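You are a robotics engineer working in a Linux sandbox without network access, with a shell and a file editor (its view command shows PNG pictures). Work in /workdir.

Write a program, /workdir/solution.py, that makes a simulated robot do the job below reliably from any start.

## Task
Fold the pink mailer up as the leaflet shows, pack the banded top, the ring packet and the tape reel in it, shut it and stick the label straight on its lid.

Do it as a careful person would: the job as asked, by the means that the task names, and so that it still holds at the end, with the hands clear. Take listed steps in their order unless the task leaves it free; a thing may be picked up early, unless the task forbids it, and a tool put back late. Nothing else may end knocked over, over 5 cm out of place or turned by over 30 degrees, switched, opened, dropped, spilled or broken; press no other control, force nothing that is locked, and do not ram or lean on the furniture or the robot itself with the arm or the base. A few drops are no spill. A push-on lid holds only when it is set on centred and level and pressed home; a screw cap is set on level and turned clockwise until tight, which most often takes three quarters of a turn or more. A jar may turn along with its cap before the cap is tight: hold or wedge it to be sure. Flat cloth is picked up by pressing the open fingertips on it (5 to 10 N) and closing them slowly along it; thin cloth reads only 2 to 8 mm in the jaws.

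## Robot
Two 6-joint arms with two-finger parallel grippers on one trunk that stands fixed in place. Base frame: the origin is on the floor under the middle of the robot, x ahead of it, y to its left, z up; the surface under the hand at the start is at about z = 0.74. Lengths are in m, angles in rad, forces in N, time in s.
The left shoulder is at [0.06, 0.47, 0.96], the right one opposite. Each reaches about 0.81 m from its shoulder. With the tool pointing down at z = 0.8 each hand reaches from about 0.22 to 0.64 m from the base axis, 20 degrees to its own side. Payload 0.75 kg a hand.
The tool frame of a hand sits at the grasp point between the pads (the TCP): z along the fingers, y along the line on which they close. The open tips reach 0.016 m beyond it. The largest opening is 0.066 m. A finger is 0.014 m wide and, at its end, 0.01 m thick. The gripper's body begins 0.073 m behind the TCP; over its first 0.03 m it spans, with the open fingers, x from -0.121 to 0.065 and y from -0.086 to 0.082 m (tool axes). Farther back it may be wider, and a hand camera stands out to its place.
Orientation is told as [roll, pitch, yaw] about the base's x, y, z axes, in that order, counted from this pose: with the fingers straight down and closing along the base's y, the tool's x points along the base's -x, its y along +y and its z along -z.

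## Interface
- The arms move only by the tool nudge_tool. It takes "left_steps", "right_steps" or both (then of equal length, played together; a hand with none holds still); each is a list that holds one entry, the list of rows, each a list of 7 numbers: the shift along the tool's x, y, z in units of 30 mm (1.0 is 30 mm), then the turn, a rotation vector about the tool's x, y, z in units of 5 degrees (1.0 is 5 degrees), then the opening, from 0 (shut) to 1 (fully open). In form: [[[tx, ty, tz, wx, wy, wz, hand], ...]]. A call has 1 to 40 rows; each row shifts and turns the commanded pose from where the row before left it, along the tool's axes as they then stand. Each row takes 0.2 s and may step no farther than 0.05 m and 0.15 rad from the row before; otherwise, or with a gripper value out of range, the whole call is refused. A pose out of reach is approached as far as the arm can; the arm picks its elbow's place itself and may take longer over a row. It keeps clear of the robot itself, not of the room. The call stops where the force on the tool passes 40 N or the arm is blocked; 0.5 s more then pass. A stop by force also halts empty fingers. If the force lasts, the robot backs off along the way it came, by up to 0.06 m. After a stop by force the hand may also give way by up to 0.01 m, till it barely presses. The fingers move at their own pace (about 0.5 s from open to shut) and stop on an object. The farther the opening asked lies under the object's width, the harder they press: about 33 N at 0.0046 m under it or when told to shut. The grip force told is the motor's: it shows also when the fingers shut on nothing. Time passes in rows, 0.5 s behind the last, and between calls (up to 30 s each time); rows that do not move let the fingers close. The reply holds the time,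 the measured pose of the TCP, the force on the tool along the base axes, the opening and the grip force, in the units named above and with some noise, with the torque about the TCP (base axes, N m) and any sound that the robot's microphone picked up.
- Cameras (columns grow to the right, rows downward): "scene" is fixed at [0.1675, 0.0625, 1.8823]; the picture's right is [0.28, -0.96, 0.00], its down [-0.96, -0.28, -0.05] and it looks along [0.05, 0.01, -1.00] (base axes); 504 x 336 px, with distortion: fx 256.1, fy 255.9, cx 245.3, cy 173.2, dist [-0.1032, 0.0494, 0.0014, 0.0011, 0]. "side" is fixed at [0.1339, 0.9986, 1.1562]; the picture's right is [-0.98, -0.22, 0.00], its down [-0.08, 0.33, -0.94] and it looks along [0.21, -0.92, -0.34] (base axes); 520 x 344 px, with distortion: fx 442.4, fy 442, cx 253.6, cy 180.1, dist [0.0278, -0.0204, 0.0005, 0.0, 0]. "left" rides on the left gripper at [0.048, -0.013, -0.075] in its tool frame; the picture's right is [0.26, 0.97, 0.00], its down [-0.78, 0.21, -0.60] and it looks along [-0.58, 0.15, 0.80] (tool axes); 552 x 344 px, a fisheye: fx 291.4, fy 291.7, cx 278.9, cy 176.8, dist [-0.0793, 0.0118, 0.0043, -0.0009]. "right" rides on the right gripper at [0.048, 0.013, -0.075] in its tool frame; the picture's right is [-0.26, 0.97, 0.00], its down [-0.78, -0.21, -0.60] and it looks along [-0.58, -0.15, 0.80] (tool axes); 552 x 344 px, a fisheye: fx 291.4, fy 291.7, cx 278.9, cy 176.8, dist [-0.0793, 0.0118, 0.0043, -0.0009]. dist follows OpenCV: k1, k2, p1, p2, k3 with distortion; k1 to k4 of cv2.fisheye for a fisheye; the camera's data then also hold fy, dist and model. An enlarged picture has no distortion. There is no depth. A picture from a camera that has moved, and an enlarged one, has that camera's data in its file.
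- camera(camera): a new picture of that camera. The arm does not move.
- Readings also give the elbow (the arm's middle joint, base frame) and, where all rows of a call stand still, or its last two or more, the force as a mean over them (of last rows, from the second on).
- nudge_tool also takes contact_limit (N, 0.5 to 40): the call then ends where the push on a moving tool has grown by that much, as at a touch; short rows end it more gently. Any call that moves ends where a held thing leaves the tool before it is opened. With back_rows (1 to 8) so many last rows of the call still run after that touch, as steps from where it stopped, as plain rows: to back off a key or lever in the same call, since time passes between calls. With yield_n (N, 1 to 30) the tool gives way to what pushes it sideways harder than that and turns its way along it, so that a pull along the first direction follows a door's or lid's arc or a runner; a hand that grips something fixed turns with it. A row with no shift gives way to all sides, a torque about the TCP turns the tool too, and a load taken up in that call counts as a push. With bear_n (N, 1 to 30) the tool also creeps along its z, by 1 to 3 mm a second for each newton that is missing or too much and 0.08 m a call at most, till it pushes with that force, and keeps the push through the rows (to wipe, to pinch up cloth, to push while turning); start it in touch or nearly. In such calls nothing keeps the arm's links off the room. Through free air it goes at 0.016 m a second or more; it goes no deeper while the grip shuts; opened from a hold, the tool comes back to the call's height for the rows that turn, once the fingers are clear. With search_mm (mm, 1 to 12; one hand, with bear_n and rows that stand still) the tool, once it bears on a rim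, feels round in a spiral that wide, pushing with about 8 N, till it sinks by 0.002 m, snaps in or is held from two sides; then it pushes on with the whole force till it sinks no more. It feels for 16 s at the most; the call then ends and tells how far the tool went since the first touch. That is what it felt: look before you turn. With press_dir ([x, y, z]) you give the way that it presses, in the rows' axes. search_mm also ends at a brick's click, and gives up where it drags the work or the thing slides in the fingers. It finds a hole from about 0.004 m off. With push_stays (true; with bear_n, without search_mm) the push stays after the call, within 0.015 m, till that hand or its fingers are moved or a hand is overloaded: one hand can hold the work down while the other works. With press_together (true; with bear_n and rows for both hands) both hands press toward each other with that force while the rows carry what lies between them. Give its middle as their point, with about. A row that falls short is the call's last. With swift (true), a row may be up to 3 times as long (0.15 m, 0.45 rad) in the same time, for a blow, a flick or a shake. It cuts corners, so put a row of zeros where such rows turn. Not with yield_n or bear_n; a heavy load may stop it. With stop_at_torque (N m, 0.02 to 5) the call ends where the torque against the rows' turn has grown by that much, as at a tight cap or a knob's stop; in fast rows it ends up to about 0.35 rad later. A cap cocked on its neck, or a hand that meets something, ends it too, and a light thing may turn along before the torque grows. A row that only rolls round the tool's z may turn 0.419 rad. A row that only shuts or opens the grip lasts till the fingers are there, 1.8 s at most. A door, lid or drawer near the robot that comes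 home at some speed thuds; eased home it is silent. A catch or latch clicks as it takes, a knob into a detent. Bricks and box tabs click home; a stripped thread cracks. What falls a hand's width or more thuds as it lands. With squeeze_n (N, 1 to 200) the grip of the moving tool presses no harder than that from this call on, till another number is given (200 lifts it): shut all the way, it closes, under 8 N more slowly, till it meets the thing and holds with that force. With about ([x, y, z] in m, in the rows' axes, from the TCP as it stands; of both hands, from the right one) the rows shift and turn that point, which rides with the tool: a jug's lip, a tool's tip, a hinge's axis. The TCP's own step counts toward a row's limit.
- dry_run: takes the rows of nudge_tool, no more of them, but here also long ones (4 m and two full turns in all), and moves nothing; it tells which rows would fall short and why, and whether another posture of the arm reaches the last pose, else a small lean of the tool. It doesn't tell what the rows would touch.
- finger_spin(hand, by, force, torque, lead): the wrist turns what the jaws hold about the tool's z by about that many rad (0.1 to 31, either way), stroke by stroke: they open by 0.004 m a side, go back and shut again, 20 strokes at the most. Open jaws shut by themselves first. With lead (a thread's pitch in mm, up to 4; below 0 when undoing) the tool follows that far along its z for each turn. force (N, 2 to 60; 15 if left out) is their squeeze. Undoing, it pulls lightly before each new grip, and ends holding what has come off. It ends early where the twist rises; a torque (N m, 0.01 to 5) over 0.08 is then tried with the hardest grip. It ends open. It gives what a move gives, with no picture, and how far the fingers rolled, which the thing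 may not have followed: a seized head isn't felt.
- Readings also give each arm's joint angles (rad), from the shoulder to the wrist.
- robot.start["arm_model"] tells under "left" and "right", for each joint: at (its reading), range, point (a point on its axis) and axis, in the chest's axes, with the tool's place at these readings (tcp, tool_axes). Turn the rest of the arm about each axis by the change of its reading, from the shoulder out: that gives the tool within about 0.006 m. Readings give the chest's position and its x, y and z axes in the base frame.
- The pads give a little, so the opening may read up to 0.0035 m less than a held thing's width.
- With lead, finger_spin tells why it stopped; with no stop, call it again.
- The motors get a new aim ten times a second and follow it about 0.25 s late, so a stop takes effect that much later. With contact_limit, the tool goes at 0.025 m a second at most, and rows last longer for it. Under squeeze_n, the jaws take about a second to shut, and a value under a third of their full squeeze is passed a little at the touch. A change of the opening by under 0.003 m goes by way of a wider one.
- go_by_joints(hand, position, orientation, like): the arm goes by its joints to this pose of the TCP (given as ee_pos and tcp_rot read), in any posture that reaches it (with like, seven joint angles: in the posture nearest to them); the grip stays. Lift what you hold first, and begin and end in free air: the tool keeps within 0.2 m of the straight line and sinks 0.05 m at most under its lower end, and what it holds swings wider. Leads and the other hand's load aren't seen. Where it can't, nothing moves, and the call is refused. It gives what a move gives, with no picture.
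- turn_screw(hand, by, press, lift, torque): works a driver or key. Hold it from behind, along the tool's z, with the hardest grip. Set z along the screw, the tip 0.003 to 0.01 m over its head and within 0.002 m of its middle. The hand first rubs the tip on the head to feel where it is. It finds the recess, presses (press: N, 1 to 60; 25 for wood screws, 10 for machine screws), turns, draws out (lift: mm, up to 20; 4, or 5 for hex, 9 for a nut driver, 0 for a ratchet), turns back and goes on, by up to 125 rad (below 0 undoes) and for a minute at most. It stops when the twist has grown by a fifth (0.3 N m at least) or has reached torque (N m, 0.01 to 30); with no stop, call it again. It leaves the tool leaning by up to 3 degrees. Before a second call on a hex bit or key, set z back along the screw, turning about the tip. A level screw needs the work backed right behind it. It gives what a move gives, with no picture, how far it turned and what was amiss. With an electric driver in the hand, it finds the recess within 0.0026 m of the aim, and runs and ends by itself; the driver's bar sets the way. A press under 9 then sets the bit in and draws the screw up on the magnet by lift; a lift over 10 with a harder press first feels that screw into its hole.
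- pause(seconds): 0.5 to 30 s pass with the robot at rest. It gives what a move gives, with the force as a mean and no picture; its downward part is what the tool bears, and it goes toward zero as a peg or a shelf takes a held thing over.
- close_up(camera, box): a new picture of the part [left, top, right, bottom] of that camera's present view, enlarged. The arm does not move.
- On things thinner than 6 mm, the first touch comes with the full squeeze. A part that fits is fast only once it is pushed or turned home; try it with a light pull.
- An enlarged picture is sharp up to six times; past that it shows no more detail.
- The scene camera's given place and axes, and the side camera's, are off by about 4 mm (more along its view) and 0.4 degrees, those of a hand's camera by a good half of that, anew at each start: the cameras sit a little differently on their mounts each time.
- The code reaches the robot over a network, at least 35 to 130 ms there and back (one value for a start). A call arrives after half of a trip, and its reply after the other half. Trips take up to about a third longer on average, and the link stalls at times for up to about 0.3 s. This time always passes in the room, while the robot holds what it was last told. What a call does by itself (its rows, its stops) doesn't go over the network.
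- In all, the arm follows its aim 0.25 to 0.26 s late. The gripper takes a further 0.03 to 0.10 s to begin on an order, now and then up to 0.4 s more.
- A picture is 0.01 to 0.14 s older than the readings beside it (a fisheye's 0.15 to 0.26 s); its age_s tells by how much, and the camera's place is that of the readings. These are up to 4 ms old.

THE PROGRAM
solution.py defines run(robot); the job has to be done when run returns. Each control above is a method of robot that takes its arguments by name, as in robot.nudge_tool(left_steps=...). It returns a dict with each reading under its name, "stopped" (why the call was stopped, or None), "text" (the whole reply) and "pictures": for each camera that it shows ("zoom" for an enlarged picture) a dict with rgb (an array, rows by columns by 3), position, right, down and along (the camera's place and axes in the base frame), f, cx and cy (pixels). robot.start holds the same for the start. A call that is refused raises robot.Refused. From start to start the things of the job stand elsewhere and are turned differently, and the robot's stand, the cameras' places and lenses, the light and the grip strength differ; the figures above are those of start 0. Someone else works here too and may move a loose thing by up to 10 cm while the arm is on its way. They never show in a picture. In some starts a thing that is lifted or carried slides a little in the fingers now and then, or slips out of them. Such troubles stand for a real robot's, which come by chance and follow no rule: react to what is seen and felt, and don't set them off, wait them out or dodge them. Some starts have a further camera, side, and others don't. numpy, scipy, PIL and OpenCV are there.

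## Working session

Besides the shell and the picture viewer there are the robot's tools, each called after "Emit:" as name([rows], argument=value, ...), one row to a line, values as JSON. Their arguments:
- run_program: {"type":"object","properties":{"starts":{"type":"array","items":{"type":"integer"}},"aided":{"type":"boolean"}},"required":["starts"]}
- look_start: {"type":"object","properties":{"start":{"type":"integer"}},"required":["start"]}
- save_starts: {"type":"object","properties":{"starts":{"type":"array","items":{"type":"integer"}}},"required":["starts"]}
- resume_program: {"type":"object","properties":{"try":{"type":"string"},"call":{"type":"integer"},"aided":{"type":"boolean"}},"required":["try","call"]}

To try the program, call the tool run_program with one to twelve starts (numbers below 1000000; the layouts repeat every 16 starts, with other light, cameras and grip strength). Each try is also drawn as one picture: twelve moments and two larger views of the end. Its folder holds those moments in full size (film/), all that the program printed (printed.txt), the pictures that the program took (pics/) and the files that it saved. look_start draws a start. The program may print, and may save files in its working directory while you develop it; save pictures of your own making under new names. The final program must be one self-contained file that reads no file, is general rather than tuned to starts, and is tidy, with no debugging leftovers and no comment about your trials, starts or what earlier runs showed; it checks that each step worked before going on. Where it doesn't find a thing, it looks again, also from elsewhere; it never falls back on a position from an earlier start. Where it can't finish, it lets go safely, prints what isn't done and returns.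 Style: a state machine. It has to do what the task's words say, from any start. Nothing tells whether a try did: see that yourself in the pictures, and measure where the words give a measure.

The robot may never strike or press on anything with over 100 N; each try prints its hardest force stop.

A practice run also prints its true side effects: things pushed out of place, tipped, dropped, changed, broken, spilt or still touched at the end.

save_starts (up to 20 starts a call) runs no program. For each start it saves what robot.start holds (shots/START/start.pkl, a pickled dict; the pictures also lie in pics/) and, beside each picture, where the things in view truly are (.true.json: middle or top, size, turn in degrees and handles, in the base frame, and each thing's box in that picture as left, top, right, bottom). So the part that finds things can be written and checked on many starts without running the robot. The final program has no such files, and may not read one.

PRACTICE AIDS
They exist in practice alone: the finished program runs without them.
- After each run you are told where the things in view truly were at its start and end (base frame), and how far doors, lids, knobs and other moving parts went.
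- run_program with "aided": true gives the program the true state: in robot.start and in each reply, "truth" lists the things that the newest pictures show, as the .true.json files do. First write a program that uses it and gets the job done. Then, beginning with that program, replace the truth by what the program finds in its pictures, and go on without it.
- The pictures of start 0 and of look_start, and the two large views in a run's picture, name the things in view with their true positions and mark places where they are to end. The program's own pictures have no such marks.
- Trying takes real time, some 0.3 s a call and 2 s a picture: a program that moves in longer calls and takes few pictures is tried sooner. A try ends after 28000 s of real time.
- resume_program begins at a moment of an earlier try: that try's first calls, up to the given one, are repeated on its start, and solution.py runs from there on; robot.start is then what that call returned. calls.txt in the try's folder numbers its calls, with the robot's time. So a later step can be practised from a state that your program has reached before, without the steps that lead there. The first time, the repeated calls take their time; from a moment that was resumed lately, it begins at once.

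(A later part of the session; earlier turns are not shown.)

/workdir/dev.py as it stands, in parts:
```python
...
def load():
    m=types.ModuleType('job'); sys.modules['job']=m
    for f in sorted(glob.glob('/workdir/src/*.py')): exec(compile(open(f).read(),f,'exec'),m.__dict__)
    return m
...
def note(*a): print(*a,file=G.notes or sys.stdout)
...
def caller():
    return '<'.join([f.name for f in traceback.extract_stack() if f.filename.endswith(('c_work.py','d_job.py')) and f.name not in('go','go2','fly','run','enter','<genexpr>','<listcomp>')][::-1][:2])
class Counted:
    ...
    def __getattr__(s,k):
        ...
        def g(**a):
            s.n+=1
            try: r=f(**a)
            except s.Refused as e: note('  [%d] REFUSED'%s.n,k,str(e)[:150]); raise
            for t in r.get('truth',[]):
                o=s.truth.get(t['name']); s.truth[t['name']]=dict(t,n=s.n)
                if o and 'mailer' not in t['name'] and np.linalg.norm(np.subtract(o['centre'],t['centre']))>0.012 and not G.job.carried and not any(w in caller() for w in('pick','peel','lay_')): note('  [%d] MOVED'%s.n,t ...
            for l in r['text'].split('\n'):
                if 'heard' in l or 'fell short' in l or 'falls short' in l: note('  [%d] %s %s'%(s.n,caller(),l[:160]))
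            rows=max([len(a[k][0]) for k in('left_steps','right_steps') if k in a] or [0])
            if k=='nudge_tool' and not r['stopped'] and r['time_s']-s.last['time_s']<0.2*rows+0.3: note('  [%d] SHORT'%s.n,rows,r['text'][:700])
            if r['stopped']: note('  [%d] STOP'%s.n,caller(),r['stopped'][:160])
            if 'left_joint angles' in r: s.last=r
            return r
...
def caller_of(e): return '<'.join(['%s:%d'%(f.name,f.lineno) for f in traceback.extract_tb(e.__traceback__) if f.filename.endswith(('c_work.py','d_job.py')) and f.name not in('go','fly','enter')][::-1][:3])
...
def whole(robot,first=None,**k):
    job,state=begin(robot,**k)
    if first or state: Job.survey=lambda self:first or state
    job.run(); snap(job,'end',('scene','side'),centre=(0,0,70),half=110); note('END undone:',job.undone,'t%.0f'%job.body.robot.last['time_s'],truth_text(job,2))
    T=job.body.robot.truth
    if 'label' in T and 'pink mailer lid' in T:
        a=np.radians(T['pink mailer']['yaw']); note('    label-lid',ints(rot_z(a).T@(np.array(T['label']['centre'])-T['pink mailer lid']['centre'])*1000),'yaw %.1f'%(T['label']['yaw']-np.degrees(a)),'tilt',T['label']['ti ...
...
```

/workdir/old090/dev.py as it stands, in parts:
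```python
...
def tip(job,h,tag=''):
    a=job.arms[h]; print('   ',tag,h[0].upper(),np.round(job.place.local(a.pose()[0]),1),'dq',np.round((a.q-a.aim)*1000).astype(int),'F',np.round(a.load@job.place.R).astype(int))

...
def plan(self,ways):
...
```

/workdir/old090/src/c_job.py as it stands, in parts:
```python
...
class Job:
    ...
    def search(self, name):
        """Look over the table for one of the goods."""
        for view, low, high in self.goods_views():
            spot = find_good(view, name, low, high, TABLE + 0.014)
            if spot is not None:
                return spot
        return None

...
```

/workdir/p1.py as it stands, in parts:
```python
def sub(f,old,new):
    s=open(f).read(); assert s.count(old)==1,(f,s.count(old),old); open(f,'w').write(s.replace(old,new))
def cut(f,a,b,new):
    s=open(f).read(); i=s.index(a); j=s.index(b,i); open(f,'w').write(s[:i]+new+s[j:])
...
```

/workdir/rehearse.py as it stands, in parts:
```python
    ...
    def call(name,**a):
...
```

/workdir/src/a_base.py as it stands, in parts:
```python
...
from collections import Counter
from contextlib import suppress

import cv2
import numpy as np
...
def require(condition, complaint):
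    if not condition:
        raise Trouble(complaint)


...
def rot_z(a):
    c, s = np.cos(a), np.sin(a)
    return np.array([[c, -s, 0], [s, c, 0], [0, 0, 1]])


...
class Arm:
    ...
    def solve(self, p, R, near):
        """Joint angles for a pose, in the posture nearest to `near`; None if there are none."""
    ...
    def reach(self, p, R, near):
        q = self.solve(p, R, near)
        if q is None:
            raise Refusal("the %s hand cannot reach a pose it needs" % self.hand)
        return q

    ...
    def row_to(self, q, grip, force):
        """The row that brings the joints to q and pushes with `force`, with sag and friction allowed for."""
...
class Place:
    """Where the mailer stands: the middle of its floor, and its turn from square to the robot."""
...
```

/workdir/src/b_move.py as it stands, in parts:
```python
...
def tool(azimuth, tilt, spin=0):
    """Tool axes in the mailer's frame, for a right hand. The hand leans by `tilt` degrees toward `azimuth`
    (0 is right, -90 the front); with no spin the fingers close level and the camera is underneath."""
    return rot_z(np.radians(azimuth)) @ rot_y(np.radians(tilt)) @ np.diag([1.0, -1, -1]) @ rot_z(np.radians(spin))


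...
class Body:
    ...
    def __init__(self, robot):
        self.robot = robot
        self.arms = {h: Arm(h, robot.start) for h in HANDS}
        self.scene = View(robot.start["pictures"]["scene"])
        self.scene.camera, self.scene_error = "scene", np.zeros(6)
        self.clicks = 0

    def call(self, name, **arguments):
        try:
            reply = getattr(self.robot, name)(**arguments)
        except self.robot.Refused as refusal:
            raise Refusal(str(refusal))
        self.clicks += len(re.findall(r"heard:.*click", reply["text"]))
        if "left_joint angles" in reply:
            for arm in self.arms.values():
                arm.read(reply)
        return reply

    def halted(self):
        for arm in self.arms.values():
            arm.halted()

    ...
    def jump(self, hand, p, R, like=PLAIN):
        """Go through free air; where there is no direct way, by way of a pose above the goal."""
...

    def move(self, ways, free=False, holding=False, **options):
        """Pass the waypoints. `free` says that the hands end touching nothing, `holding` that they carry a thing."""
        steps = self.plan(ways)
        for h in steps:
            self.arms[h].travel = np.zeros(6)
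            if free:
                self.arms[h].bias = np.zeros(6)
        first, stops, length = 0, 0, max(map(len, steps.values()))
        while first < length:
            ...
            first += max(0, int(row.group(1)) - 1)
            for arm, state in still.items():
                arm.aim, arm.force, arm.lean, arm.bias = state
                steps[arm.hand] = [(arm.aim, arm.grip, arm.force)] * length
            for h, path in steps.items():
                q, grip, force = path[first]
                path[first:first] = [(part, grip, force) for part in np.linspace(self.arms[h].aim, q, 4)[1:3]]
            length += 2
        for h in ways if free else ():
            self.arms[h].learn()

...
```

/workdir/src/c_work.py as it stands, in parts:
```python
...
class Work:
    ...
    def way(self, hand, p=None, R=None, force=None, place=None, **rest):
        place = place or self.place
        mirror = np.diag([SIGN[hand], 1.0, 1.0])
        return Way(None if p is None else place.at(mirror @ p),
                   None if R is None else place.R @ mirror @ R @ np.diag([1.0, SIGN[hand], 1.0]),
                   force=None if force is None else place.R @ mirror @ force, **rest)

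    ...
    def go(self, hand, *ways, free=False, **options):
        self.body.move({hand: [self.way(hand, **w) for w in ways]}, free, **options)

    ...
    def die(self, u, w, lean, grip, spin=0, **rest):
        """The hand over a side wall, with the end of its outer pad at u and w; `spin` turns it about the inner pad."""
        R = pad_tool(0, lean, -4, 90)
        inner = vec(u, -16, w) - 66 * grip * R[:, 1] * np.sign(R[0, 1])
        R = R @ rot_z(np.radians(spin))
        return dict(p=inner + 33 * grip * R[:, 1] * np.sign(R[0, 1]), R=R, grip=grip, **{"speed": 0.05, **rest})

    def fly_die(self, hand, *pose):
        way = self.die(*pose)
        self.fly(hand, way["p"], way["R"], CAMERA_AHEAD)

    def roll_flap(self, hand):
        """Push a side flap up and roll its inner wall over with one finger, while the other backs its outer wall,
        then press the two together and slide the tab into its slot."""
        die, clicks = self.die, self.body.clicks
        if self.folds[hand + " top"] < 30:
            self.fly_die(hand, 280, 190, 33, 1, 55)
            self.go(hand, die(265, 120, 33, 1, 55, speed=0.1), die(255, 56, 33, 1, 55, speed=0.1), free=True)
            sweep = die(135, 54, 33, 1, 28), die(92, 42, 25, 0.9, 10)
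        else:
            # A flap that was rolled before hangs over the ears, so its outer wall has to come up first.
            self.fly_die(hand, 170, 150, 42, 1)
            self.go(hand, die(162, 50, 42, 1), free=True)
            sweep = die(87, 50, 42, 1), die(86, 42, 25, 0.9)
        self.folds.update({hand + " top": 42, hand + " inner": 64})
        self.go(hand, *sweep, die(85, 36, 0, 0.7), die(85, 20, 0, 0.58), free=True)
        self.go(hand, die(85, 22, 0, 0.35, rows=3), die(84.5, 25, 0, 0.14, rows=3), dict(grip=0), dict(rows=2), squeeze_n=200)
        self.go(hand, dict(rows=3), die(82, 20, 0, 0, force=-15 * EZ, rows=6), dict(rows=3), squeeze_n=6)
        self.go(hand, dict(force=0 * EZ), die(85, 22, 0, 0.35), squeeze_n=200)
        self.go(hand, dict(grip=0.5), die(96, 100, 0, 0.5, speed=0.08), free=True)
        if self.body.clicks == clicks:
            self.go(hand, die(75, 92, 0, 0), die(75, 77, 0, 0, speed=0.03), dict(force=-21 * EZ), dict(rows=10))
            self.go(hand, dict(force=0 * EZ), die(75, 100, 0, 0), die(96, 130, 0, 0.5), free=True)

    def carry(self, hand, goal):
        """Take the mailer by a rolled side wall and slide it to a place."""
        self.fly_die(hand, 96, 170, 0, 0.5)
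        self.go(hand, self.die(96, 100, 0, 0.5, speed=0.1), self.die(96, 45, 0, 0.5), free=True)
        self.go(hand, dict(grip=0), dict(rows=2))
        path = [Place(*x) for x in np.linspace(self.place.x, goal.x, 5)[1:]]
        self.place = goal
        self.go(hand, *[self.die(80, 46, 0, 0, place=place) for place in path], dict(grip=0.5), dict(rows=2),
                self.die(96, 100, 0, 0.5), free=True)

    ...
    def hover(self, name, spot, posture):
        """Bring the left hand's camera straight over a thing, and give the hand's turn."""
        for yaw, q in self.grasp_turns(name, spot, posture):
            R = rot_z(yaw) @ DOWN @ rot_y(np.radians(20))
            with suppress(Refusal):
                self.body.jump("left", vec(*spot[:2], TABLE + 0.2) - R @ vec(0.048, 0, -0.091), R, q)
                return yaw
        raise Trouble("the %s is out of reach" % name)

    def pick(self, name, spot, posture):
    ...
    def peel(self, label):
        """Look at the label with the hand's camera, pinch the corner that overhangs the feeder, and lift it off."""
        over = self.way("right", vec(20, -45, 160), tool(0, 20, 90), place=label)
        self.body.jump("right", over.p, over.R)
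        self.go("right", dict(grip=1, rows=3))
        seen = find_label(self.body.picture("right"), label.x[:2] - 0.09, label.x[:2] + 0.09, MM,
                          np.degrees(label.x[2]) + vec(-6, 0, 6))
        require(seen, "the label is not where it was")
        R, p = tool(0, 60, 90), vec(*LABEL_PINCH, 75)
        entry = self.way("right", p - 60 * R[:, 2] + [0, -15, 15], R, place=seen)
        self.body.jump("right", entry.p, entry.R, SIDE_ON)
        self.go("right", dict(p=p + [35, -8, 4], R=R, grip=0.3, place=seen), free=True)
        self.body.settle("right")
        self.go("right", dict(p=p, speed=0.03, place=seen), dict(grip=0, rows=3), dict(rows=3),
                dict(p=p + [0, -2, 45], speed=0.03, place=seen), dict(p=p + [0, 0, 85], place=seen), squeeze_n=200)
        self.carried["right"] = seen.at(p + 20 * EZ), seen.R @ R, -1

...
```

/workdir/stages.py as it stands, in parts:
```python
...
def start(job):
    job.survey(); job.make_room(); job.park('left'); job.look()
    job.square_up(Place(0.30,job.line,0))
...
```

```bash
cd /workdir && cat rehearse.py | head -70; grep -A28 "== .*roll_side right" runs/102_start78/notes.txt | head -60 | cut -c1-210; grep "roll_flap" runs/102_start78/trace.txt | tail -12 | cut -c1-200
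```

```text
# offline rehearsal: the arms follow their aims exactly, all checks pass; tells of reach and joint limits
from dev import *
import types
def rehearse(edge,line,feeder,label_x):
    st=pickle.load(open('shots/0/start.pkl','rb'))
    class Refused(Exception): pass
    job=Job(types.SimpleNamespace(start=st,Refused=Refused)); b=job.body; seen=set()
    def call(name,**a):
        b.clicks+=1
        if name=='go_by_joints': b.arms[a['hand']].reading=np.delete(a['like'],2)
        for h,arm in b.arms.items():
            if h+'_steps' in a or a.get('hand')==h:
                if name=='nudge_tool': arm.reading=arm.aim-arm.offset
                arm.load=-arm.force*1.3; arm.width=max(arm.grip*0.066+np.linalg.norm(arm.force)*0.0002,0.002); q=arm.q
                m=np.minimum(q-arm.LOW,arm.HIGH-q); d=np.linalg.norm(arm.chain(q)[2][3]-arm.shoulder)
                if (m.min()<0.1 or d>0.585 or abs(q[4])<0.15) and (caller(),h) not in seen: seen.add((caller(),h)); print('   ',caller(),h,np.round(q,2),'reach %.3f'%d)
        return dict(stopped=None,text='')
    b.call=call; b.picture=lambda *a:None; b.from_above=lambda *a:None
    for a in b.arms.values(): a.learn=lambda:None
    def look(*a,**k):
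        if job.folds.get('back',0)==80: job.folds['back']=85
    job.look=look
    J.measure_mailer=lambda v,p,f,s:(p,{**f,**{k:90 for k in s if 'wing' in k}},1)
    job.least_x,job.line,job.feeder=max(0.3,label_x-0.005),line,feeder; job.place=Place(0.36,0.02,0.3)
    job.search_label=lambda:Place(label_x,feeder-0.059,0); J.find_label=lambda *a:job.search_label(); job.see_label=lambda *a:np.zeros(3)
    job.search_good=lambda n:vec(0.4,0.4,0); job.check_held=lambda n:None; J.find_good=lambda *a:vec(0.4,0.4,0); J.on_board=lambda *a:True
    state=('square_up',)
    while state:
        try: state=job.enter(*state)
        except Trouble as e: print('TROUBLE',state,e,caller_of(e)); return
    print('ok',edge,line,feeder)
for a in ((0.18,-0.05,-0.33,0.275),(0.25,-0.05,-0.33,0.375),(0.25,0.07,-0.215,0.375),(0.18,0.07,-0.215,0.275),(0.2,0.0,-0.378,0.325)): rehearse(*a)
== [317] t709 roll_side right
  [326] TROUBLE Trouble('the tab of the right side wall did not click') roll_side:168
      L(-73,-16,78) e(-1,-1,-2) F(-1,-1,21) w48 R(79,-18,133) e(-1,-2,3) F(-2,1,-3) w32 | F91 LBE90 LFE90 LI85 LO90 LT94 RBE90 RFE90 RI109 RO90 RT70 | box(4,-3,2) y-1.0 t0
== [336] t751 erect_walls right side 84
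  [337] look (-4,1,0) 0.92 B85 RO89 || LBE89 LFE90 LI85 LO90 LT94 | box(2,-1,1) y-0.3 t0
  [342] look (0,0,0) 0.95 B85 RO90 || B84 F91 LBE89 LFE90 LI85 LO90 LT94 | box(2,-1,2) y-0.6 t0
  [345] ASIDE (1,0,0) 0.97 B85 F91 || B84 F91 LBE89 LFE90 LI85 LO90 LT94 | box(2,-2,2) y-0.3 t0
== [345] t763 roll_side right
  [346] TROUBLE Trouble('a hand cannot follow its path') roll_flap:459<roll_side:167
      L(-76,-17,78) e(-1,-2,-2) F(0,-3,18) w47 R(144,-13,181) e(0,0,0) F(-1,1,3) w66 | B84 F91 LBE89 LFE90 LI85 LO90 LT94 | box(2,-2,2) y-0.6 t0
== [356] t782 erect_walls right side 84
  [357] look (-4,3,0) 0.93 B85 RO89 || LBE89 LFE90 LI85 LO90 LT94 | box(3,-1,1) y-0.7 t0
  [364] look (0,-1,0) 0.93 B85 RO90 || B85 F91 LBE89 LFE90 LI85 LO90 LT94 | box(1,-1,2) y-0.8 t0
  [367] ASIDE (1,2,0) 0.96 B85 F91 || B85 F91 LBE89 LFE90 LI85 LO90 LT94 | box(3,-2,2) y-0.7 t1
== [367] t795 roll_side right
  [368] TROUBLE Trouble('a hand cannot follow its path') roll_flap:459<roll_side:167
      L(-79,-15,78) e(-2,0,-2) F(-1,-2,18) w48 R(144,-14,180) e(0,0,0) F(-1,1,3) w66 | B85 F91 LBE89 LFE90 LI85 LO90 LT94 | box(1,-2,2) y-0.8 t1
== [378] t814 erect_walls right side 84
  [379] look (-1,1,0) 0.96 B85 RO49 || LBE89 LFE90 LI85 LO90 LT94 | box(3,-1,1) y-0.1 t0
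  [384] look (0,-1,0) 0.97 B85 RO49 || B85 F91 LBE89 LFE90 LI85 LO90 LT94 | box(1,-1,2) y-0.3 t0
  [387] ASIDE (0,0,0) 0.97 B85 F91 || B85 F91 LBE89 LFE90 LI85 LO90 LT94 | box(2,-1,2) y-0.1 t0
== [387] t825 roll_side right
  [388] TROUBLE Trouble('a hand cannot follow its path') roll_flap:459<roll_side:167
      L(-77,-15,78) e(0,-1,-2) F(0,-1,19) w48 R(144,-13,180) e(0,0,0) F(0,2,3) w66 | B85 F91 LBE89 LFE90 LI85 LO90 LT94 | box(1,-1,2) y-0.3 t0
END undone: ['fold the mailer up', 'pack the banded top', 'pack the ring packet', 'pack the tape reel', 'shut the lid', 'stick the label on'] t844 LBE89 LFE90 LI85 LO90 LT94 | box(-1,-2,1) y-0.3 t0
    label-lid (382,-92,-46) yaw -1.0 tilt 0 [0.814, 0.816]
318 t712 >fly_die<roll_flap: L(-73,-16,78) e(-1,-1,-2) F(-1,0,20) w48 R(238,-41,213) e(56,-42,-19) F(-5,6,-1) w66 | B84 F91 LBE89 LFE89 LI86 LO90 LT93 | box(4,-2,2) y0.0 t1 
319 t714 roll_flap<roll_side: L(-73,-16,78) e(-1,-1,-2) F(-1,1,21) w48 R(216,-43,80) e(1,0,0) F(-1,2,4) w66 | F91 LBE89 LFE89 LI86 LO90 LT93 RI16 RT4 | box(4,-3,2) y0.0 t1 
320 t720 roll_flap<roll_side: L(-74,-16,78) e(-1,-1,-2) F(-1,-1,21) w48 R(68,-15,15) e(2,1,-5) F(-7,3,2) w39 | LBE91 LFE91 LI86 LO90 LT94 RBE90 RFE93 RI62 RO90 RT95 | box(1,-1,1) y0.0 t0 
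321 t722 roll_flap<roll_side: L(-74,-15,79) e(-1,0,-1) F(-1,0,20) w48 R(80,-18,19) e(0,-2,-6) F(-17,8,-10) w9 | LBE90 LFE91 LI86 LO90 LT94 RBE90 RFE90 RI112 RO90 RT68 | box(2,-2,2) y-1.0 t1 
322 t725 roll_flap<roll_side: L(-73,-16,79) e(-1,0,-1) F(0,1,20) w48 R(80,-19,18) e(-2,-3,-2) F(-7,2,1) w9 | LBE89 LFE90 LI86 LO90 LT94 RBE90 RFE90 RI110 RO90 RT70 | box(3,-3,1) y-1.0 t0 
323 t727 roll_flap<roll_side: L(-73,-16,78) e(-1,0,-2) F(0,0,20) w48 R(75,-15,22) e(2,1,0) F(13,-6,2) w24 | LBE89 LFE90 LI86 LO90 LT94 RBE90 RFE90 RI109 RO90 RT69 | box(4,-3,2) y-1.0 t0 
324 t729 roll_flap<roll_side: L(-73,-16,78) e(-1,0,-2) F(0,0,21) w48 R(78,-17,104) e(-1,-1,4) F(-1,0,-5) w33 | LBE89 LFE90 LI86 LO90 LT94 RI109 RO90 RT69 | box(4,-3,2) y-1.0 t0 
325 t734 roll_flap<roll_side: L(-73,-16,78) e(-1,-1,-2) F(0,0,19) w48 R(75,-16,77) e(0,0,0) F(-7,5,29) w0 | LBE89 LFE90 LI86 LO90 LT94 RBE90 RFE90 RI109 RO90 RT70 | box(4,-3,1) y-1.0 t0 
326 t737 roll_flap<roll_side: L(-73,-16,78) e(-1,-1,-2) F(-1,-1,21) w48 R(79,-18,133) e(-1,-2,3) F(-2,1,-3) w32 | F91 LBE90 LFE90 LI85 LO90 LT94 RI109 RT70 | box(4,-3,2) y-1.0 t0 
346 t766 >fly_die<roll_flap: L(-76,-17,78) e(-1,-2,-2) F(0,-3,18) w47 R(144,-13,181) e(-40,-10,-60) F(-1,1,3) w66 | B84 F91 LBE89 LFE90 LI85 LO90 LT94 | box(2,-2,2) y-0.6 t0 
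368 t798 >fly_die<roll_flap: L(-79,-15,78) e(-2,0,-2) F(-1,-2,18) w48 R(144,-14,180) e(-40,-12,-60) F(-1,1,3) w66 | B85 F91 LBE89 LFE90 LI85 LO90 LT94 | box(1,-2,2) y-0.8 t1 
388 t828 >fly_die<roll_flap: L(-77,-15,78) e(0,-1,-2) F(0,-1,19) w48 R(144,-13,180) e(-41,-11,-61) F(0,2,3) w66 | B85 F91 LBE89 LFE90 LI85 LO90 LT94 | box(1,-1,2) y-0.3 t0 
```

```bash
cd /workdir && cat t22.py | head -30; python t22.py 'runs/102*' | cut -c1-200; python - <<'EOF'
from dev import *
job=pickle.load(open('runs/102_start78/ck345_roll_side.pkl','rb'))[4]
print(job.place.x)
for place in (job.place,Place(0.355,0.03,0),Place(0.385,-0.03,0),Place(0.385,0.06,0)):
  job.place=place
  for hand in HANDS:
    arm=job.arms[hand]; print(place.x,hand)
    for pose in ((170,150,42,1),(162,50,42,1),(87,50,42,1),(170,150,33,1),(162,50,33,1),(87,50,33,1),(162,50,33,1,20),(255,56,33,1,55),(135,54,33,1,28),(92,42,25,0.9,10),(85,36,0,0.7)):
        w=job.way(hand,**job.die(*pose)); arm.LOW=arm.LOW-9; arm.HIGH=arm.HIGH+9
        print('   ',pose,arm.solve(w.p,w.R,CAMERA_AHEAD))
  break
EOF
```

```text
import glob,re,sys
for d in sorted(glob.glob(sys.argv[1])):
    try: L=open(d+'/trace.txt').read().split('\n'); notes=open(d+'/notes.txt').read()
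    except: continue
    clicks=[int(x) for x in re.findall(r'\[(\d+)\].*heard.*click',notes)]
    out=None
    for l in L:
        if '>fly_die<roll_flap' in l:
            if out: print(out)
            out=d[5:]+' '; k=0; BF=re.findall(r' ([BF]\d+)',l); out+=''.join(BF)
        elif out and ' roll_flap' in l:
            k+=1
            if k==1: h='L' if re.search(r'L\(-2',l) else 'R'; out+=' '+h; continue
            m=re.search(h+r'\((-?\d+),(-?\d+),(-?\d+)\) e\(\S+\) F\((-?\d+),(-?\d+),(-?\d+)\) w(\d+)',l)
            g=lambda n:(re.search(' '+h+n+r'(\d+)',l) or [0,'?'])[1]
            if k in(2,3,4,6,7,8) or k>8: out+=' |%s%s w%s Fz%s %s/%s/%s'%('*'*(int(l.split()[0]) in clicks),abs(int(m[1])),m[3],m[6],g('O'),g('T'),g('I'))
    if out: print(out[:330])
102_start72 B85F84 L |66 w21 Fz4 90/94/59 |80 w23 Fz-6 90/71/109 |*81 w13 Fz12 90/84/96 |79 w101 Fz-4 90/84/96
102_start72 B84F84 R |66 w20 Fz3 90/93/60 |79 w22 Fz-10 90/69/111 |*81 w14 Fz12 90/83/98 |79 w101 Fz-4 90/82/97
102_start73 B85F84 L |66 w18 Fz3 90/94/59 |79 w25 Fz-7 90/70/109 |*81 w13 Fz10 90/82/98 |79 w102 Fz-4 90/82/98
102_start73 B84F91 R |67 w17 Fz3 90/95/59 |80 w23 Fz-8 90/69/111 |*81 w15 Fz13 90/83/98 |78 w102 Fz-4 90/82/97
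102_start74 B84F84 L |68 w19 Fz4 90/92/61 |82 w23 Fz-7 90/70/110 |*83 w12 Fz10 90/83/98 |77 w101 Fz-5 90/82/97
102_start74 B84F91 R |67 w23 Fz0 90/93/57 |67 w19 Fz3 90/94/58 |81 w22 Fz-9 90/69/111 |75 w22 Fz3 90/81/98 |79 w102 Fz-5 90/81/98
102_start75 B84F83 L |66 w21 Fz5 90/91/62 |79 w22 Fz-6 90/70/110 |*81 w12 Fz10 90/82/99 |81 w100 Fz-5 90/81/98
102_start75 B84F91 R |67 w18 Fz3 90/94/60 |79 w22 Fz-9 90/69/111 |*80 w13 Fz10 90/82/98 |77 w102 Fz-5 90/82/97
102_start76 B84F82 L |69 w19 Fz4 90/90/64 |81 w23 Fz-8 90/70/110 |*83 w13 Fz9 90/82/99 |77 w104 Fz-4 90/81/99
102_start76 B83F91 R |70 w27 Fz-2 90/90/60 |68 w22 Fz3 89/90/63 |79 w26 Fz-7 90/69/111 |74 w25 Fz3 90/82/98 |78 w106 Fz-4 90/82/98
102_start77 B84F84 L |66 w21 Fz3 90/92/59 |80 w23 Fz-8 90/70/110 |*81 w13 Fz11 90/82/98 |78 w101 Fz-4 90/82/97
102_start77 B84F91 R |65 w21 Fz3 90/96/57 |79 w23 Fz-8 90/69/111 |*79 w15 Fz14 90/84/97 |77 w101 Fz-5 90/83/97
102_start78 B86F83 L |67 w22 Fz4 90/90/63 |81 w23 Fz-7 90/69/111 |*82 w15 Fz9 90/81/99 |77 w101 Fz-4 90/80/99
102_start78 B84F91 R |68 w15 Fz2 90/95/62 |80 w19 Fz-10 90/68/112 |80 w18 Fz1 90/70/110 |78 w104 Fz-5 90/69/109 |75 w77 Fz29 90/70/109 |79 w133 Fz-3 ?/70/109
102_start78 B84F91
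102_start78 B85F91
102_start78 B85F91
102_start79 B83F82 L |68 w18 Fz3 90/87/67 |80 w24 Fz-10 90/70/110 |*82 w14 Fz9 90/81/99 |79 w102 Fz-5 90/80/99
102_start79 B83F90 R |67 w28 Fz-3 90/90/58 |67 w22 Fz3 90/91/60 |80 w25 Fz-9 90/69/111 |75 w25 Fz3 90/72/107 |79 w107 Fz-5 90/72/107 |*76 w73 Fz21 90/91/89 |80 w136 Fz-4 ?/91/?
102_start80 B83F84 L |66 w20 Fz4 90/90/63 |79 w23 Fz-8 90/69/111 |*80 w12 Fz11 90/84/96 |79 w100 Fz-5 90/83/96
102_start80 B84F90 R |66 w19 Fz4 90/95/58 |81 w22 Fz-9 90/70/110 |*81 w12 Fz10 90/83/97 |78 w102 Fz-5 90/83/97
102_start81 B84F84 L |65 w19 Fz4 90/92/61 |80 w22 Fz-8 90/70/110 |*80 w14 Fz11 90/81/99 |78 w102 Fz-6 90/81/98
102_start81 B83F91 R |69 w17 Fz2 90/92/64 |80 w21 Fz-9 90/69/111 |*81 w17 Fz9 90/80/100 |78 w103 Fz-5 90/80/100
102_start83 B84F84 L |67 w20 Fz4 90/91/63 |81 w23 Fz-7 90/70/110 |*82 w13 Fz10 90/83/97 |79 w103 Fz-6 90/82/98
102_start83 B83F91 R |70 w22 Fz-5 89/92/63 |70 w21 Fz0 89/92/63 |82 w27 Fz-8 90/69/111 |76 w27 Fz3 90/82/97 |80 w107 Fz-4 90/82/97
[0.356 0.105 0.01 ]
[0.356 0.105 0.01 ] left
    (170, 150, 42, 1) [ 0.284 -0.06   2.322 -2.151 -0.833 -0.359]
    (162, 50, 42, 1) [ 0.311  0.251  2.394 -1.747 -0.67  -0.875]
    (87, 50, 42, 1) [ 0.545  0.313  2.273 -1.647 -0.561 -0.75 ]
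    (170, 150, 33, 1) [ 0.385 -0.068  2.261  0.74   0.781  3.063]
    (162, 50, 33, 1) [ 0.411  0.217  2.349 -2.003 -0.54  -0.553]
    (87, 50, 33, 1) [ 0.624  0.298  2.205 -2.029 -0.458 -0.325]
    (162, 50, 33, 1, 20) [ 0.434  0.196  2.384 -1.971 -0.523 -0.218]
    (255, 56, 33, 1, 55) [ 0.145  0.065  2.522  1.038  0.657 -2.884]
    (135, 54, 33, 1, 28) [ 0.531  0.201  2.345  1.159  0.488 -3.114]
    (92, 42, 25, 0.9, 10) [ 0.684  0.315  2.169  0.755  0.42  -2.918]
    (85, 36, 0, 0.7) [ 0.855  0.467  1.879 -0.078  0.752 -2.22 ]
[0.356 0.105 0.01 ] right
    (170, 150, 42, 1) [ 0.816  0.272  1.866  0.879  0.564 -2.967]
    (162, 50, 42, 1) [ 0.83   0.499  1.909 -1.81  -0.429 -0.326]
    (87, 50, 42, 1) [ 0.943  0.635  1.64   1.061  0.402 -3.086]
    (170, 150, 33, 1) [ 0.866  0.307  1.747  0.521  0.655 -2.613]
    (162, 50, 33, 1) [ 0.879  0.513  1.805  0.779  0.438 -2.904]
    (87, 50, 33, 1) [ 0.98   0.666  1.51   0.546  0.501 -2.573]
    (162, 50, 33, 1, 20) [ 0.903  0.498  1.83   0.785  0.418 -2.543]
    (255, 56, 33, 1, 55) [ 0.788  0.305  2.129  1.     0.414 -2.259]
    (135, 54, 33, 1, 28) [ 0.952  0.537  1.735  0.675  0.435 -2.247]
    (92, 42, 25, 0.9, 10) [ 1.013  0.706  1.428  0.294  0.618 -2.156]
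    (85, 36, 0, 0.7) [ 1.093  1.019  0.806 -0.064  1.285 -2.042]
```

```bash
cd /workdir && cat p1.py && python - <<'EOF'
from p1 import *
sub(A,"from contextlib import suppress\n","from contextlib import suppress\nfrom copy import copy\n")
sub(B,"""        self.clicks = 0

""","""        self.clicks, self.time = 0, robot.start["time_s"]

""")
sub(B,"""        if "left_joint angles" in reply:
""","""        if "left_joint angles" in reply:
            self.time = reply["time_s"]
""")
cut(B,"    def move(self, ways","        for h in ways if free else ():",'''    def has_room(self, hand, *ways):
        """Whether a hand can pass these waypoints without meeting the robot itself."""
        arm = copy(self.arms[hand])
        rows = [arm.row_to(arm.reach(way.p, way.R, arm.aim), arm.grip, arm.force) for way in ways]
        return "fall short" not in self.call("dry_run", **{hand + "_steps": [rows]})["text"]

    def play(self, steps, **options):
        """Run rows of joint angles, grips and forces; tells why they were stopped, if they were."""
        rows = {h + "_steps": [[self.arms[h].row_to(*step) for step in path]] for h, path in steps.items()}
        due = self.time + 0.2 * max(map(len, steps.values()))
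        try:
            reply = self.call("nudge_tool", **rows, **options)
        except Refusal as refusal:
            return str(refusal)
        return reply["stopped"] or "out of reach" in reply["text"] and self.time < due + 0.3 and "an arm cannot go on"

    def move(self, ways, free=False, holding=False, **options):
        """Pass the waypoints. `free` says that the hands end touching nothing, `holding` that they carry a thing."""
        steps, grips = self.plan(ways), {h: self.arms[h].grip for h in ways}
        for h in steps:
            self.arms[h].travel = np.zeros(6)
            if free:
                self.arms[h].bias = np.zeros(6)
        first, stops, length = 0, 0, max(map(len, steps.values()))
        while first < length:
            stopped = self.play({h: path[first:first + 40] for h, path in steps.items()}, **options)
            if not stopped:
                first += 40
                continue
            still = {arm: (arm.aim, arm.force, arm.lean, arm.bias) for h, arm in self.arms.items() if h not in ways}
            self.halted()
            row, stops = re.search(r"in row (\\d+)", stopped), stops + 1
            require(row and not holding, stopped)
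            first += max(0, int(row.group(1)) - 1)
            # Card that only leant on a finger counts as a held thing too, and fingers that shut on a thin thing give a jolt.
            # In both cases go on, and let the other hand press again.
            pinching = any(steps[h][first][1] < 0.13 < grips[h] for h in ways)
            require("held thing left" in stopped and stops < 10 or "force" in stopped and pinching and stops < 3, stopped)
            for arm, state in still.items():
                arm.aim, arm.force, arm.lean, arm.bias = state
                steps[arm.hand] = [(arm.aim, arm.grip, arm.force)] * length
            for h, path in steps.items():
                q, grip, force = path[first]
                path[first:first] = [(part, grip, force) for part in np.linspace(self.arms[h].aim, q, 4)[1:3]]
            length += 2
''')
sub(C,'''                self.body.jump("left", vec(*spot[:2], TABLE + 0.2) - R @ vec(0.048, 0, -0.091), R, q)
                return yaw
''','''                self.body.jump("left", vec(*spot[:2], TABLE + 0.2) - R @ vec(0.048, 0, -0.091), R, q)
                if self.body.has_room("left", Way(vec(spot[0] - 0.008, spot[1], TABLE + 0.003), rot_z(yaw) @ DOWN)):
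                    return yaw
''')
sub(C,'''        R, p = tool(0, 60, 90), vec(*LABEL_PINCH, 75)
        entry = self.way("right", p - 60 * R[:, 2] + [0, -15, 15], R, place=seen)
        self.body.jump("right", entry.p, entry.R, SIDE_ON)
        self.go("right", dict(p=p + [35, -8, 4], R=R, grip=0.3, place=seen), free=True)
''','''        p, slants = vec(*LABEL_PINCH, 75), (tool(0, 60, 90), tool(0, 56, 99), tool(6, 54, 100), tool(10, 48, 100))
        entry = self.way("right", p + [52, -8, 50], slants[1], place=seen)
        self.body.jump("right", entry.p, entry.R, SIDE_ON)
        R = next((R for R in slants if self.body.has_room(
            "right", *[self.way("right", p + aside, R, place=seen) for aside in ((35, -10, 4), (17, -7, 2), (0, -4, 0))])), None)
        require(R is not None, "the label is out of reach")
        self.go("right", dict(p=p + [35, -7, 4], R=R, grip=0.3, place=seen), free=True)
''')
cut(C,"        if self.folds[hand + \" top\"] < 30:\n            self.fly_die","    def carry(",'''        if self.folds[hand + " top"] < 30:
            self.fly_die(hand, 280, 190, 33, 1, 55)
            self.go(hand, die(265, 120, 33, 1, 55, speed=0.1), die(255, 56, 33, 1, 55, speed=0.1), free=True)
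            sweep = die(135, 54, 33, 1, 28), die(92, 42, 25, 0.9, 10)
        else:
            # A flap that was rolled before hangs over the ears, so its outer wall has to come up first.
            self.fly_die(hand, 170, 150, 36, 1, 40)
            self.go(hand, die(162, 54, 36, 1, 36), free=True)
            sweep = die(87, 54, 36, 1, 24), die(86, 42, 25, 0.9, 10)
        self.folds.update({hand + " top": 42, hand + " inner": 64})
        self.go(hand, *sweep, die(85, 36, 0, 0.7), die(85, 20, 0, 0.58), free=True)
        for again in (False, True, True):
            if again:
                self.go(hand, die(96, 100, 0, 0.5), die(96, 45, 0, 0.5), die(87, 24, 0, 0.45), free=True)
            self.go(hand, die(85, 22, 0, 0.35, rows=3), die(84.5, 25, 0, 0.14, rows=3), dict(grip=0), dict(rows=2), squeeze_n=200)
            self.go(hand, dict(rows=3), die(82, min(20, self.tip(hand)[2] - 3), 0, 0, force=-(15 + 4 * again) * EZ, rows=6),
                    dict(rows=3), squeeze_n=6)
            self.go(hand, dict(force=0 * EZ), die(85, 22, 0, 0.35), squeeze_n=200)
            self.go(hand, dict(grip=0.5), die(96, 100, 0, 0.5, speed=0.08), free=True)
            if self.body.clicks == clicks:
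                self.go(hand, die(75, 92, 0, 0), die(75, 77, 0, 0, speed=0.03), dict(force=-21 * EZ), dict(rows=10))
                self.go(hand, dict(force=0 * EZ), die(75, 100, 0, 0), die(96, 130, 0, 0.5), free=True)
            if self.body.clicks > clicks:
                return

''')
sub('dev.py',"""if 'heard' in l or 'fell short' in l or 'falls short' in l: note('  [%d] %s %s'%(s.n,caller(),l[:160]))""","""if 'heard' in l or 'fall short' in l or 'out of reach' in l: note('  [%d] %s %s'%(s.n,caller(),l[:200]))""")
sub('dev.py',"""note('  [%d] SHORT'%s.n,rows,r['text'][:700])""","""note('  [%d] SHORT'%s.n,rows)""")
sub('rehearse.py',"        b.clicks+=1\n","        b.clicks+=(np.random.rand()<0.05)\n")
sub('rehearse.py',"        except Trouble as e: print('TROUBLE',state,e,caller_of(e)); return","        except Trouble as e:\n            if 'did not click' in str(e): continue\n            print('TROUBLE',state,e,caller_of(e)); return")
EOF
python rehearse.py 2>&1 | tail -40
```

```text
def sub(f,old,new):
    s=open(f).read(); assert s.count(old)==1,(f,s.count(old),old); open(f,'w').write(s.replace(old,new))
def cut(f,a,b,new):
    s=open(f).read(); i=s.index(a); j=s.index(b,i); open(f,'w').write(s[:i]+new+s[j:])
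A,G,B,C,D=['/workdir/src/'+x+'.py' for x in ('a_base','a_goods','b_move','c_work','d_job')]
ok 0.18 -0.05 -0.33
ok 0.25 -0.05 -0.33
    enter_fork<tip_blank right [ 0.58  1.16  0.87 -1.88 -0.87  2.78] reach 0.572
    roll_flap<roll_side left [ 0.48  0.26  2.26  1.18  0.55 -3.03] reach 0.312
ok 0.25 0.07 -0.215
    roll_flap<roll_side left [ 0.48  0.26  2.26  1.18  0.55 -3.03] reach 0.312
ok 0.18 0.07 -0.215
ok 0.2 0.0 -0.378
```

```bash
cd /workdir && sed -i 's/sweep = die(87, 54, 36, 1, 24)/sweep = die(87, 54, 36, 1, 29)/' src/c_work.py && python rehearse.py | tail; cat stub.py; cat > solution.py <<'EOF'
import sys; sys.path.insert(0,'/workdir')
from dev import whole
def run(robot): whole(robot, snaps=('tuck_in',))
EOF
cp solution.py stub.py; rm -rf old109; cp -r src old109
```

```text
ok 0.18 -0.05 -0.33
ok 0.25 -0.05 -0.33
    enter_fork<tip_blank right [ 0.58  1.16  0.87 -1.88 -0.87  2.78] reach 0.572
    roll_flap<roll_side left [ 0.48  0.26  2.26  1.18  0.55 -3.03] reach 0.312
ok 0.25 0.07 -0.215
ok 0.18 0.07 -0.215
ok 0.2 0.0 -0.378
import sys; sys.path.insert(0,'/workdir')
from dev import whole
def run(robot): whole(robot)
```

Emit:
run_program(starts=[84,85,86,87,88,89,90,91,92,93,94,95], aided=true)

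```text
start 84: the program ran to its end; ended at 911 s after 453 calls; force stops 0; side effects: order box lid is still touched; order box flap is still touched; picture: runs/109_start84/film.png
truly, at the start (base frame, m): pink mailer middle [0.295, -0.067, 0.741], turned -112.0 degrees; banded top middle [0.434, 0.316, 0.757], turned -83.0 degrees; pink mailer inside top [0.298, -0.068, 0.743], turned -112.0 degrees; ring packet middle [0.358, 0.332, 0.757], turned -95.0 degrees; tape reel middle [0.291, 0.283, 0.757], turned -87.0 degrees; label middle [0.328, -0.437, 0.815], turned -89.0 degrees; pink mailer left inner wall middle [0.37, 0.117, 0.741], turned to 0.0 degrees (shut 90.0, open 0.0); small green board middle [0.364, 0.312, 0.744], turned -87.0 degrees; pink mailer left wall top middle [0.355, 0.081, 0.741], turned to 0.0 degrees (shut 90.0, open 0.0); pink mailer left outer wall middle [0.34, 0.044, 0.741], turned to -0.0 degrees (shut 90.0, open 0.0); pink mailer left front ear middle [0.255, 0.059, 0.741], turned to -0.0 degrees (shut 90.0, open 0.0); pink mailer left back ear middle [0.411, -0.005, 0.741], turned to 0.0 degrees (shut 90.0, open 0.0); pink mailer front wall middle [0.216, -0.035, 0.741], turned to -0.0 degrees (shut 90.0, open 0.0); pink mailer back wall middle [0.374, -0.099, 0.741], turned to -0.0 degrees (shut 90.0, open 0.0); pink mailer right outer wall middle [0.249, -0.178, 0.741], turned to -0.0 degrees (shut 90.0, open 0.0); pink mailer right front ear middle [0.178, -0.129, 0.741], turned to -0.0 degrees (shut 90.0, open 0.0)
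truly, at the end (base frame, m): pink mailer middle [0.232, 0.408, 0.932], turned 0.0 degrees; banded top middle [0.237, 0.411, 0.941], turned 180.0 degrees; pink mailer inside top [0.233, 0.411, 0.934], turned 0.0 degrees; ring packet middle [0.242, 0.41, 0.957], turned -92.0 degrees; tape reel middle [0.244, 0.408, 0.973], turned -148.0 degrees; label middle [0.328, -0.437, 0.815], turned -89.0 degrees; pink mailer right lid wing middle [0.333, 0.423, 1.033], turned to 90.0 degrees (shut 90.0, open 0.0); pink mailer lid middle [0.263, 0.45, 1.052], turned to -6.2 degrees (shut 90.0, open 0.0); pink mailer tuck flap middle [0.273, 0.418, 1.089], turned to 105.3 degrees (shut 90.0, open 0.0); pink mailer right wall top middle [0.328, 0.402, 0.982], turned to 82.9 degrees (shut 90.0, open 0.0); pink mailer back wall middle [0.242, 0.453, 0.971], turned to 91.0 degrees (shut 90.0, open 0.0); pink mailer right inner wall middle [0.316, 0.405, 0.949], turned to 96.5 degrees (shut 90.0, open 0.0); pink mailer right back ear middle [0.319, 0.432, 0.947], turned to 89.4 degrees (shut 90.0, open 0.0); pink mailer right outer wall middle [0.322, 0.405, 0.946], turned to 89.7 degrees (shut 90.0, open 0.0); pink mailer left lid wing middle [0.195, 0.423, 1.069], turned to 92.7 degrees (shut 90.0, open 0.0); pink mailer right front ear middle [0.318, 0.378, 0.943], turned to 89.4 degrees (shut 90.0, open 0.0)
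truly, parts that move: pink mailer left inner wall turns from 90 (shut) to 0 (open) degrees: 0 at the start, 0 to 110.9 on the way, 85.3 at the end; pink mailer left wall top turns from 90 (shut) to 0 (open) degrees: 0 at the start, -2.2 to 94.9 on the way, 94.1 at the end; pink mailer left outer wall turns from 90 (shut) to 0 (open) degrees: -0 at the start, -0.1 to 90.5 on the way, 89.6 at the end; pink mailer left front ear turns from 90 (shut) to 0 (open) degrees: -0 at the start, -7 to 157.4 on the way, 89.4 at the end; pink mailer left back ear turns from 90 (shut) to 0 (open) degrees: 0 at the start, -15.7 to 146.6 on the way, 89.4 at the end; pink mailer front wall turns from 90 (shut) to 0 (open) degrees: -0 at the start, -0 to 140 on the way, 90.9 at the end; pink mailer back wall turns from 90 (shut) to 0 (open) degrees: -0 at the start, -0.7 to 92.8 on the way, 91 at the end; pink mailer right outer wall turns from 90 (shut) to 0 (open) degrees: -0 at the start, -1.3 to 90.3 on the way, 89.7 at the end
Stopped: the mailer does not look as it should. Not done: shut the lid; stick the label on.

start 85: the program ran to its end; ended at 364 s after 209 calls; force stops 1, the hardest at 40 N; side effects: none; picture: runs/109_start85/film.png
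truly, at the start (base frame, m): pink mailer middle [0.334, 0.048, 0.741], turned -101.0 degrees; banded top middle [0.448, 0.372, 0.757], turned -83.0 degrees; pink mailer inside top [0.338, 0.047, 0.743], turned -101.0 degrees; ring packet middle [0.372, 0.389, 0.757], turned -95.0 degrees; tape reel middle [0.304, 0.341, 0.757], turned -87.0 degrees; label middle [0.324, -0.325, 0.815], turned -90.0 degrees; pink mailer right back ear middle [0.396, -0.068, 0.741], turned to 0.0 degrees (shut 90.0, open 0.0); pink mailer right outer wall middle [0.31, -0.07, 0.741], turned to -0.0 degrees (shut 90.0, open 0.0); pink mailer back wall middle [0.418, 0.031, 0.741], turned to -0.0 degrees (shut 90.0, open 0.0); pink mailer right wall top middle [0.302, -0.109, 0.741], turned to 0.0 degrees (shut 90.0, open 0.0); pink mailer right front ear middle [0.232, -0.035, 0.741], turned to -0.0 degrees (shut 90.0, open 0.0); pink mailer front wall middle [0.25, 0.065, 0.741], turned to -0.0 degrees (shut 90.0, open 0.0); pink mailer right inner wall middle [0.295, -0.147, 0.741], turned to 0.0 degrees (shut 90.0, open 0.0); pink mailer right lid wing middle [0.479, -0.082, 0.741], turned to 0.0 degrees (shut 90.0, open 0.0); pink mailer lid middle [0.5, 0.015, 0.741], turned to -0.0 degrees (shut 90.0, open 0.0); pink mailer left back ear middle [0.436, 0.131, 0.741], turned to 0.0 degrees (shut 90.0, open 0.0)
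truly, at the end (base frame, m): pink mailer middle [0.318, 0.029, 0.742], turned -92.0 degrees; banded top middle [0.448, 0.372, 0.757], turned -83.0 degrees; pink mailer inside top [0.322, 0.029, 0.743], turned -92.0 degrees; ring packet middle [0.372, 0.389, 0.757], turned -95.0 degrees; tape reel middle [0.304, 0.341, 0.757], turned -87.0 degrees; label middle [0.324, -0.325, 0.815], turned -90.0 degrees; label feeder middle [0.365, -0.325, 0.777], turned -90.0 degrees; small green board middle [0.378, 0.369, 0.744], turned -87.0 degrees; pink mailer left inner wall middle [0.324, 0.225, 0.757], turned to 19.0 degrees (shut 90.0, open 0.0); pink mailer left wall top middle [0.323, 0.189, 0.742], turned to 4.3 degrees (shut 90.0, open 0.0); pink mailer right inner wall middle [0.312, -0.169, 0.742], turned to -0.2 degrees (shut 90.0, open 0.0); skirt on a hanger middle [0.548, -0.725, 1.092], turned -178.0 degrees; pink mailer left outer wall middle [0.322, 0.149, 0.742], turned to 0.2 degrees (shut 90.0, open 0.0); pink mailer right wall top middle [0.313, -0.13, 0.742], turned to -0.2 degrees (shut 90.0, open 0.0); pink mailer left front ear middle [0.237, 0.133, 0.742], turned to 1.2 degrees (shut 90.0, open 0.0); pink mailer left back ear middle [0.405, 0.128, 0.742], turned to 0.1 degrees (shut 90.0, open 0.0)
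truly, parts that move: pink mailer right back ear turns from 90 (shut) to 0 (open) degrees: 0 at the start, 0 to 0.1 on the way, 0.1 at the end; pink mailer right outer wall turns from 90 (shut) to 0 (open) degrees: -0 at the start, -0.7 to 0.8 on the way, 0.2 at the end; pink mailer back wall turns from 90 (shut) to 0 (open) degrees: -0 at the start, -0.7 to 4.5 on the way, -0.1 at the end; pink mailer right wall top turns from 90 (shut) to 0 (open) degrees: 0 at the start, -0.3 to 0.1 on the way, -0.2 at the end; pink mailer right front ear turns from 90 (shut) to 0 (open) degrees: -0 at the start, -0 to 1.6 on the way, 0.9 at the end; pink mailer front wall turns from 90 (shut) to 0 (open) degrees: -0 at the start, -0 to 8.7 on the way, 1.4 at the end; pink mailer right inner wall turns from 90 (shut) to 0 (open) degrees: 0 at the start, -0.3 to 0.1 on the way, -0.2 at the end; pink mailer right lid wing turns from 90 (shut) to 0 (open) degrees: 0 at the start, 0 to 9.3 on the way, 1.1 at the end
Stopped: an arm cannot go on. Not done: fold the mailer up; pack the banded top; pack the ring packet; pack the tape reel; shut the lid; stick the label on.

start 86: the program ran to its end; ended at 871 s after 447 calls; force stops 0; side effects: order box lid is still touched; order box flap is still touched; picture: runs/109_start86/film.png
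truly, at the start (base frame, m): pink mailer middle [0.382, -0.034, 0.741], turned -126.0 degrees; banded top middle [0.478, 0.328, 0.757], turned -102.0 degrees; pink mailer inside top [0.386, -0.036, 0.743], turned -126.0 degrees; ring packet middle [0.412, 0.368, 0.757], turned -114.0 degrees; tape reel middle [0.332, 0.345, 0.757], turned -106.0 degrees; label middle [0.325, -0.375, 0.815], turned -90.0 degrees; pink mailer front wall middle [0.313, 0.016, 0.741], turned to -0.0 degrees (shut 90.0, open 0.0); pink mailer right outer wall middle [0.312, -0.131, 0.741], turned to -0.0 degrees (shut 90.0, open 0.0); pink mailer right front ear middle [0.255, -0.066, 0.741], turned to -0.0 degrees (shut 90.0, open 0.0); pink mailer back wall middle [0.452, -0.084, 0.741], turned to -0.0 degrees (shut 90.0, open 0.0); pink mailer right back ear middle [0.39, -0.165, 0.741], turned to 0.0 degrees (shut 90.0, open 0.0); pink mailer right wall top middle [0.288, -0.163, 0.741], turned to 0.0 degrees (shut 90.0, open 0.0); small green board middle [0.411, 0.348, 0.744], turned -106.0 degrees; pink mailer left front ear middle [0.374, 0.098, 0.741], turned to -0.0 degrees (shut 90.0, open 0.0); pink mailer left outer wall middle [0.453, 0.063, 0.741], turned to -0.0 degrees (shut 90.0, open 0.0); pink mailer right inner wall middle [0.265, -0.194, 0.741], turned to 0.0 degrees (shut 90.0, open 0.0)
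truly, at the end (base frame, m): pink mailer middle [0.239, 0.407, 0.934], turned -1.0 degrees; banded top middle [0.241, 0.411, 0.944], turned 0.0 degrees; pink mailer inside top [0.24, 0.411, 0.936], turned -1.0 degrees; ring packet middle [0.249, 0.411, 0.959], turned -92.0 degrees; tape reel middle [0.248, 0.425, 0.978], turned -64.0 degrees; label middle [0.325, -0.375, 0.815], turned -90.0 degrees; pink mailer right lid wing middle [0.341, 0.419, 1.033], turned to 92.2 degrees (shut 90.0, open 0.0); pink mailer lid middle [0.274, 0.447, 1.054], turned to -5.9 degrees (shut 90.0, open 0.0); pink mailer tuck flap middle [0.284, 0.415, 1.091], turned to 105.3 degrees (shut 90.0, open 0.0); pink mailer right wall top middle [0.336, 0.399, 0.982], turned to 94.2 degrees (shut 90.0, open 0.0); pink mailer back wall middle [0.251, 0.452, 0.973], turned to 91.0 degrees (shut 90.0, open 0.0); pink mailer right inner wall middle [0.323, 0.402, 0.949], turned to 85.2 degrees (shut 90.0, open 0.0); pink mailer right back ear middle [0.327, 0.429, 0.948], turned to 89.4 degrees (shut 90.0, open 0.0); pink mailer right outer wall middle [0.33, 0.402, 0.947], turned to 89.7 degrees (shut 90.0, open 0.0); pink mailer left lid wing middle [0.204, 0.422, 1.072], turned to 90.1 degrees (shut 90.0, open 0.0); pink mailer front wall middle [0.247, 0.355, 0.964], turned to 90.8 degrees (shut 90.0, open 0.0)
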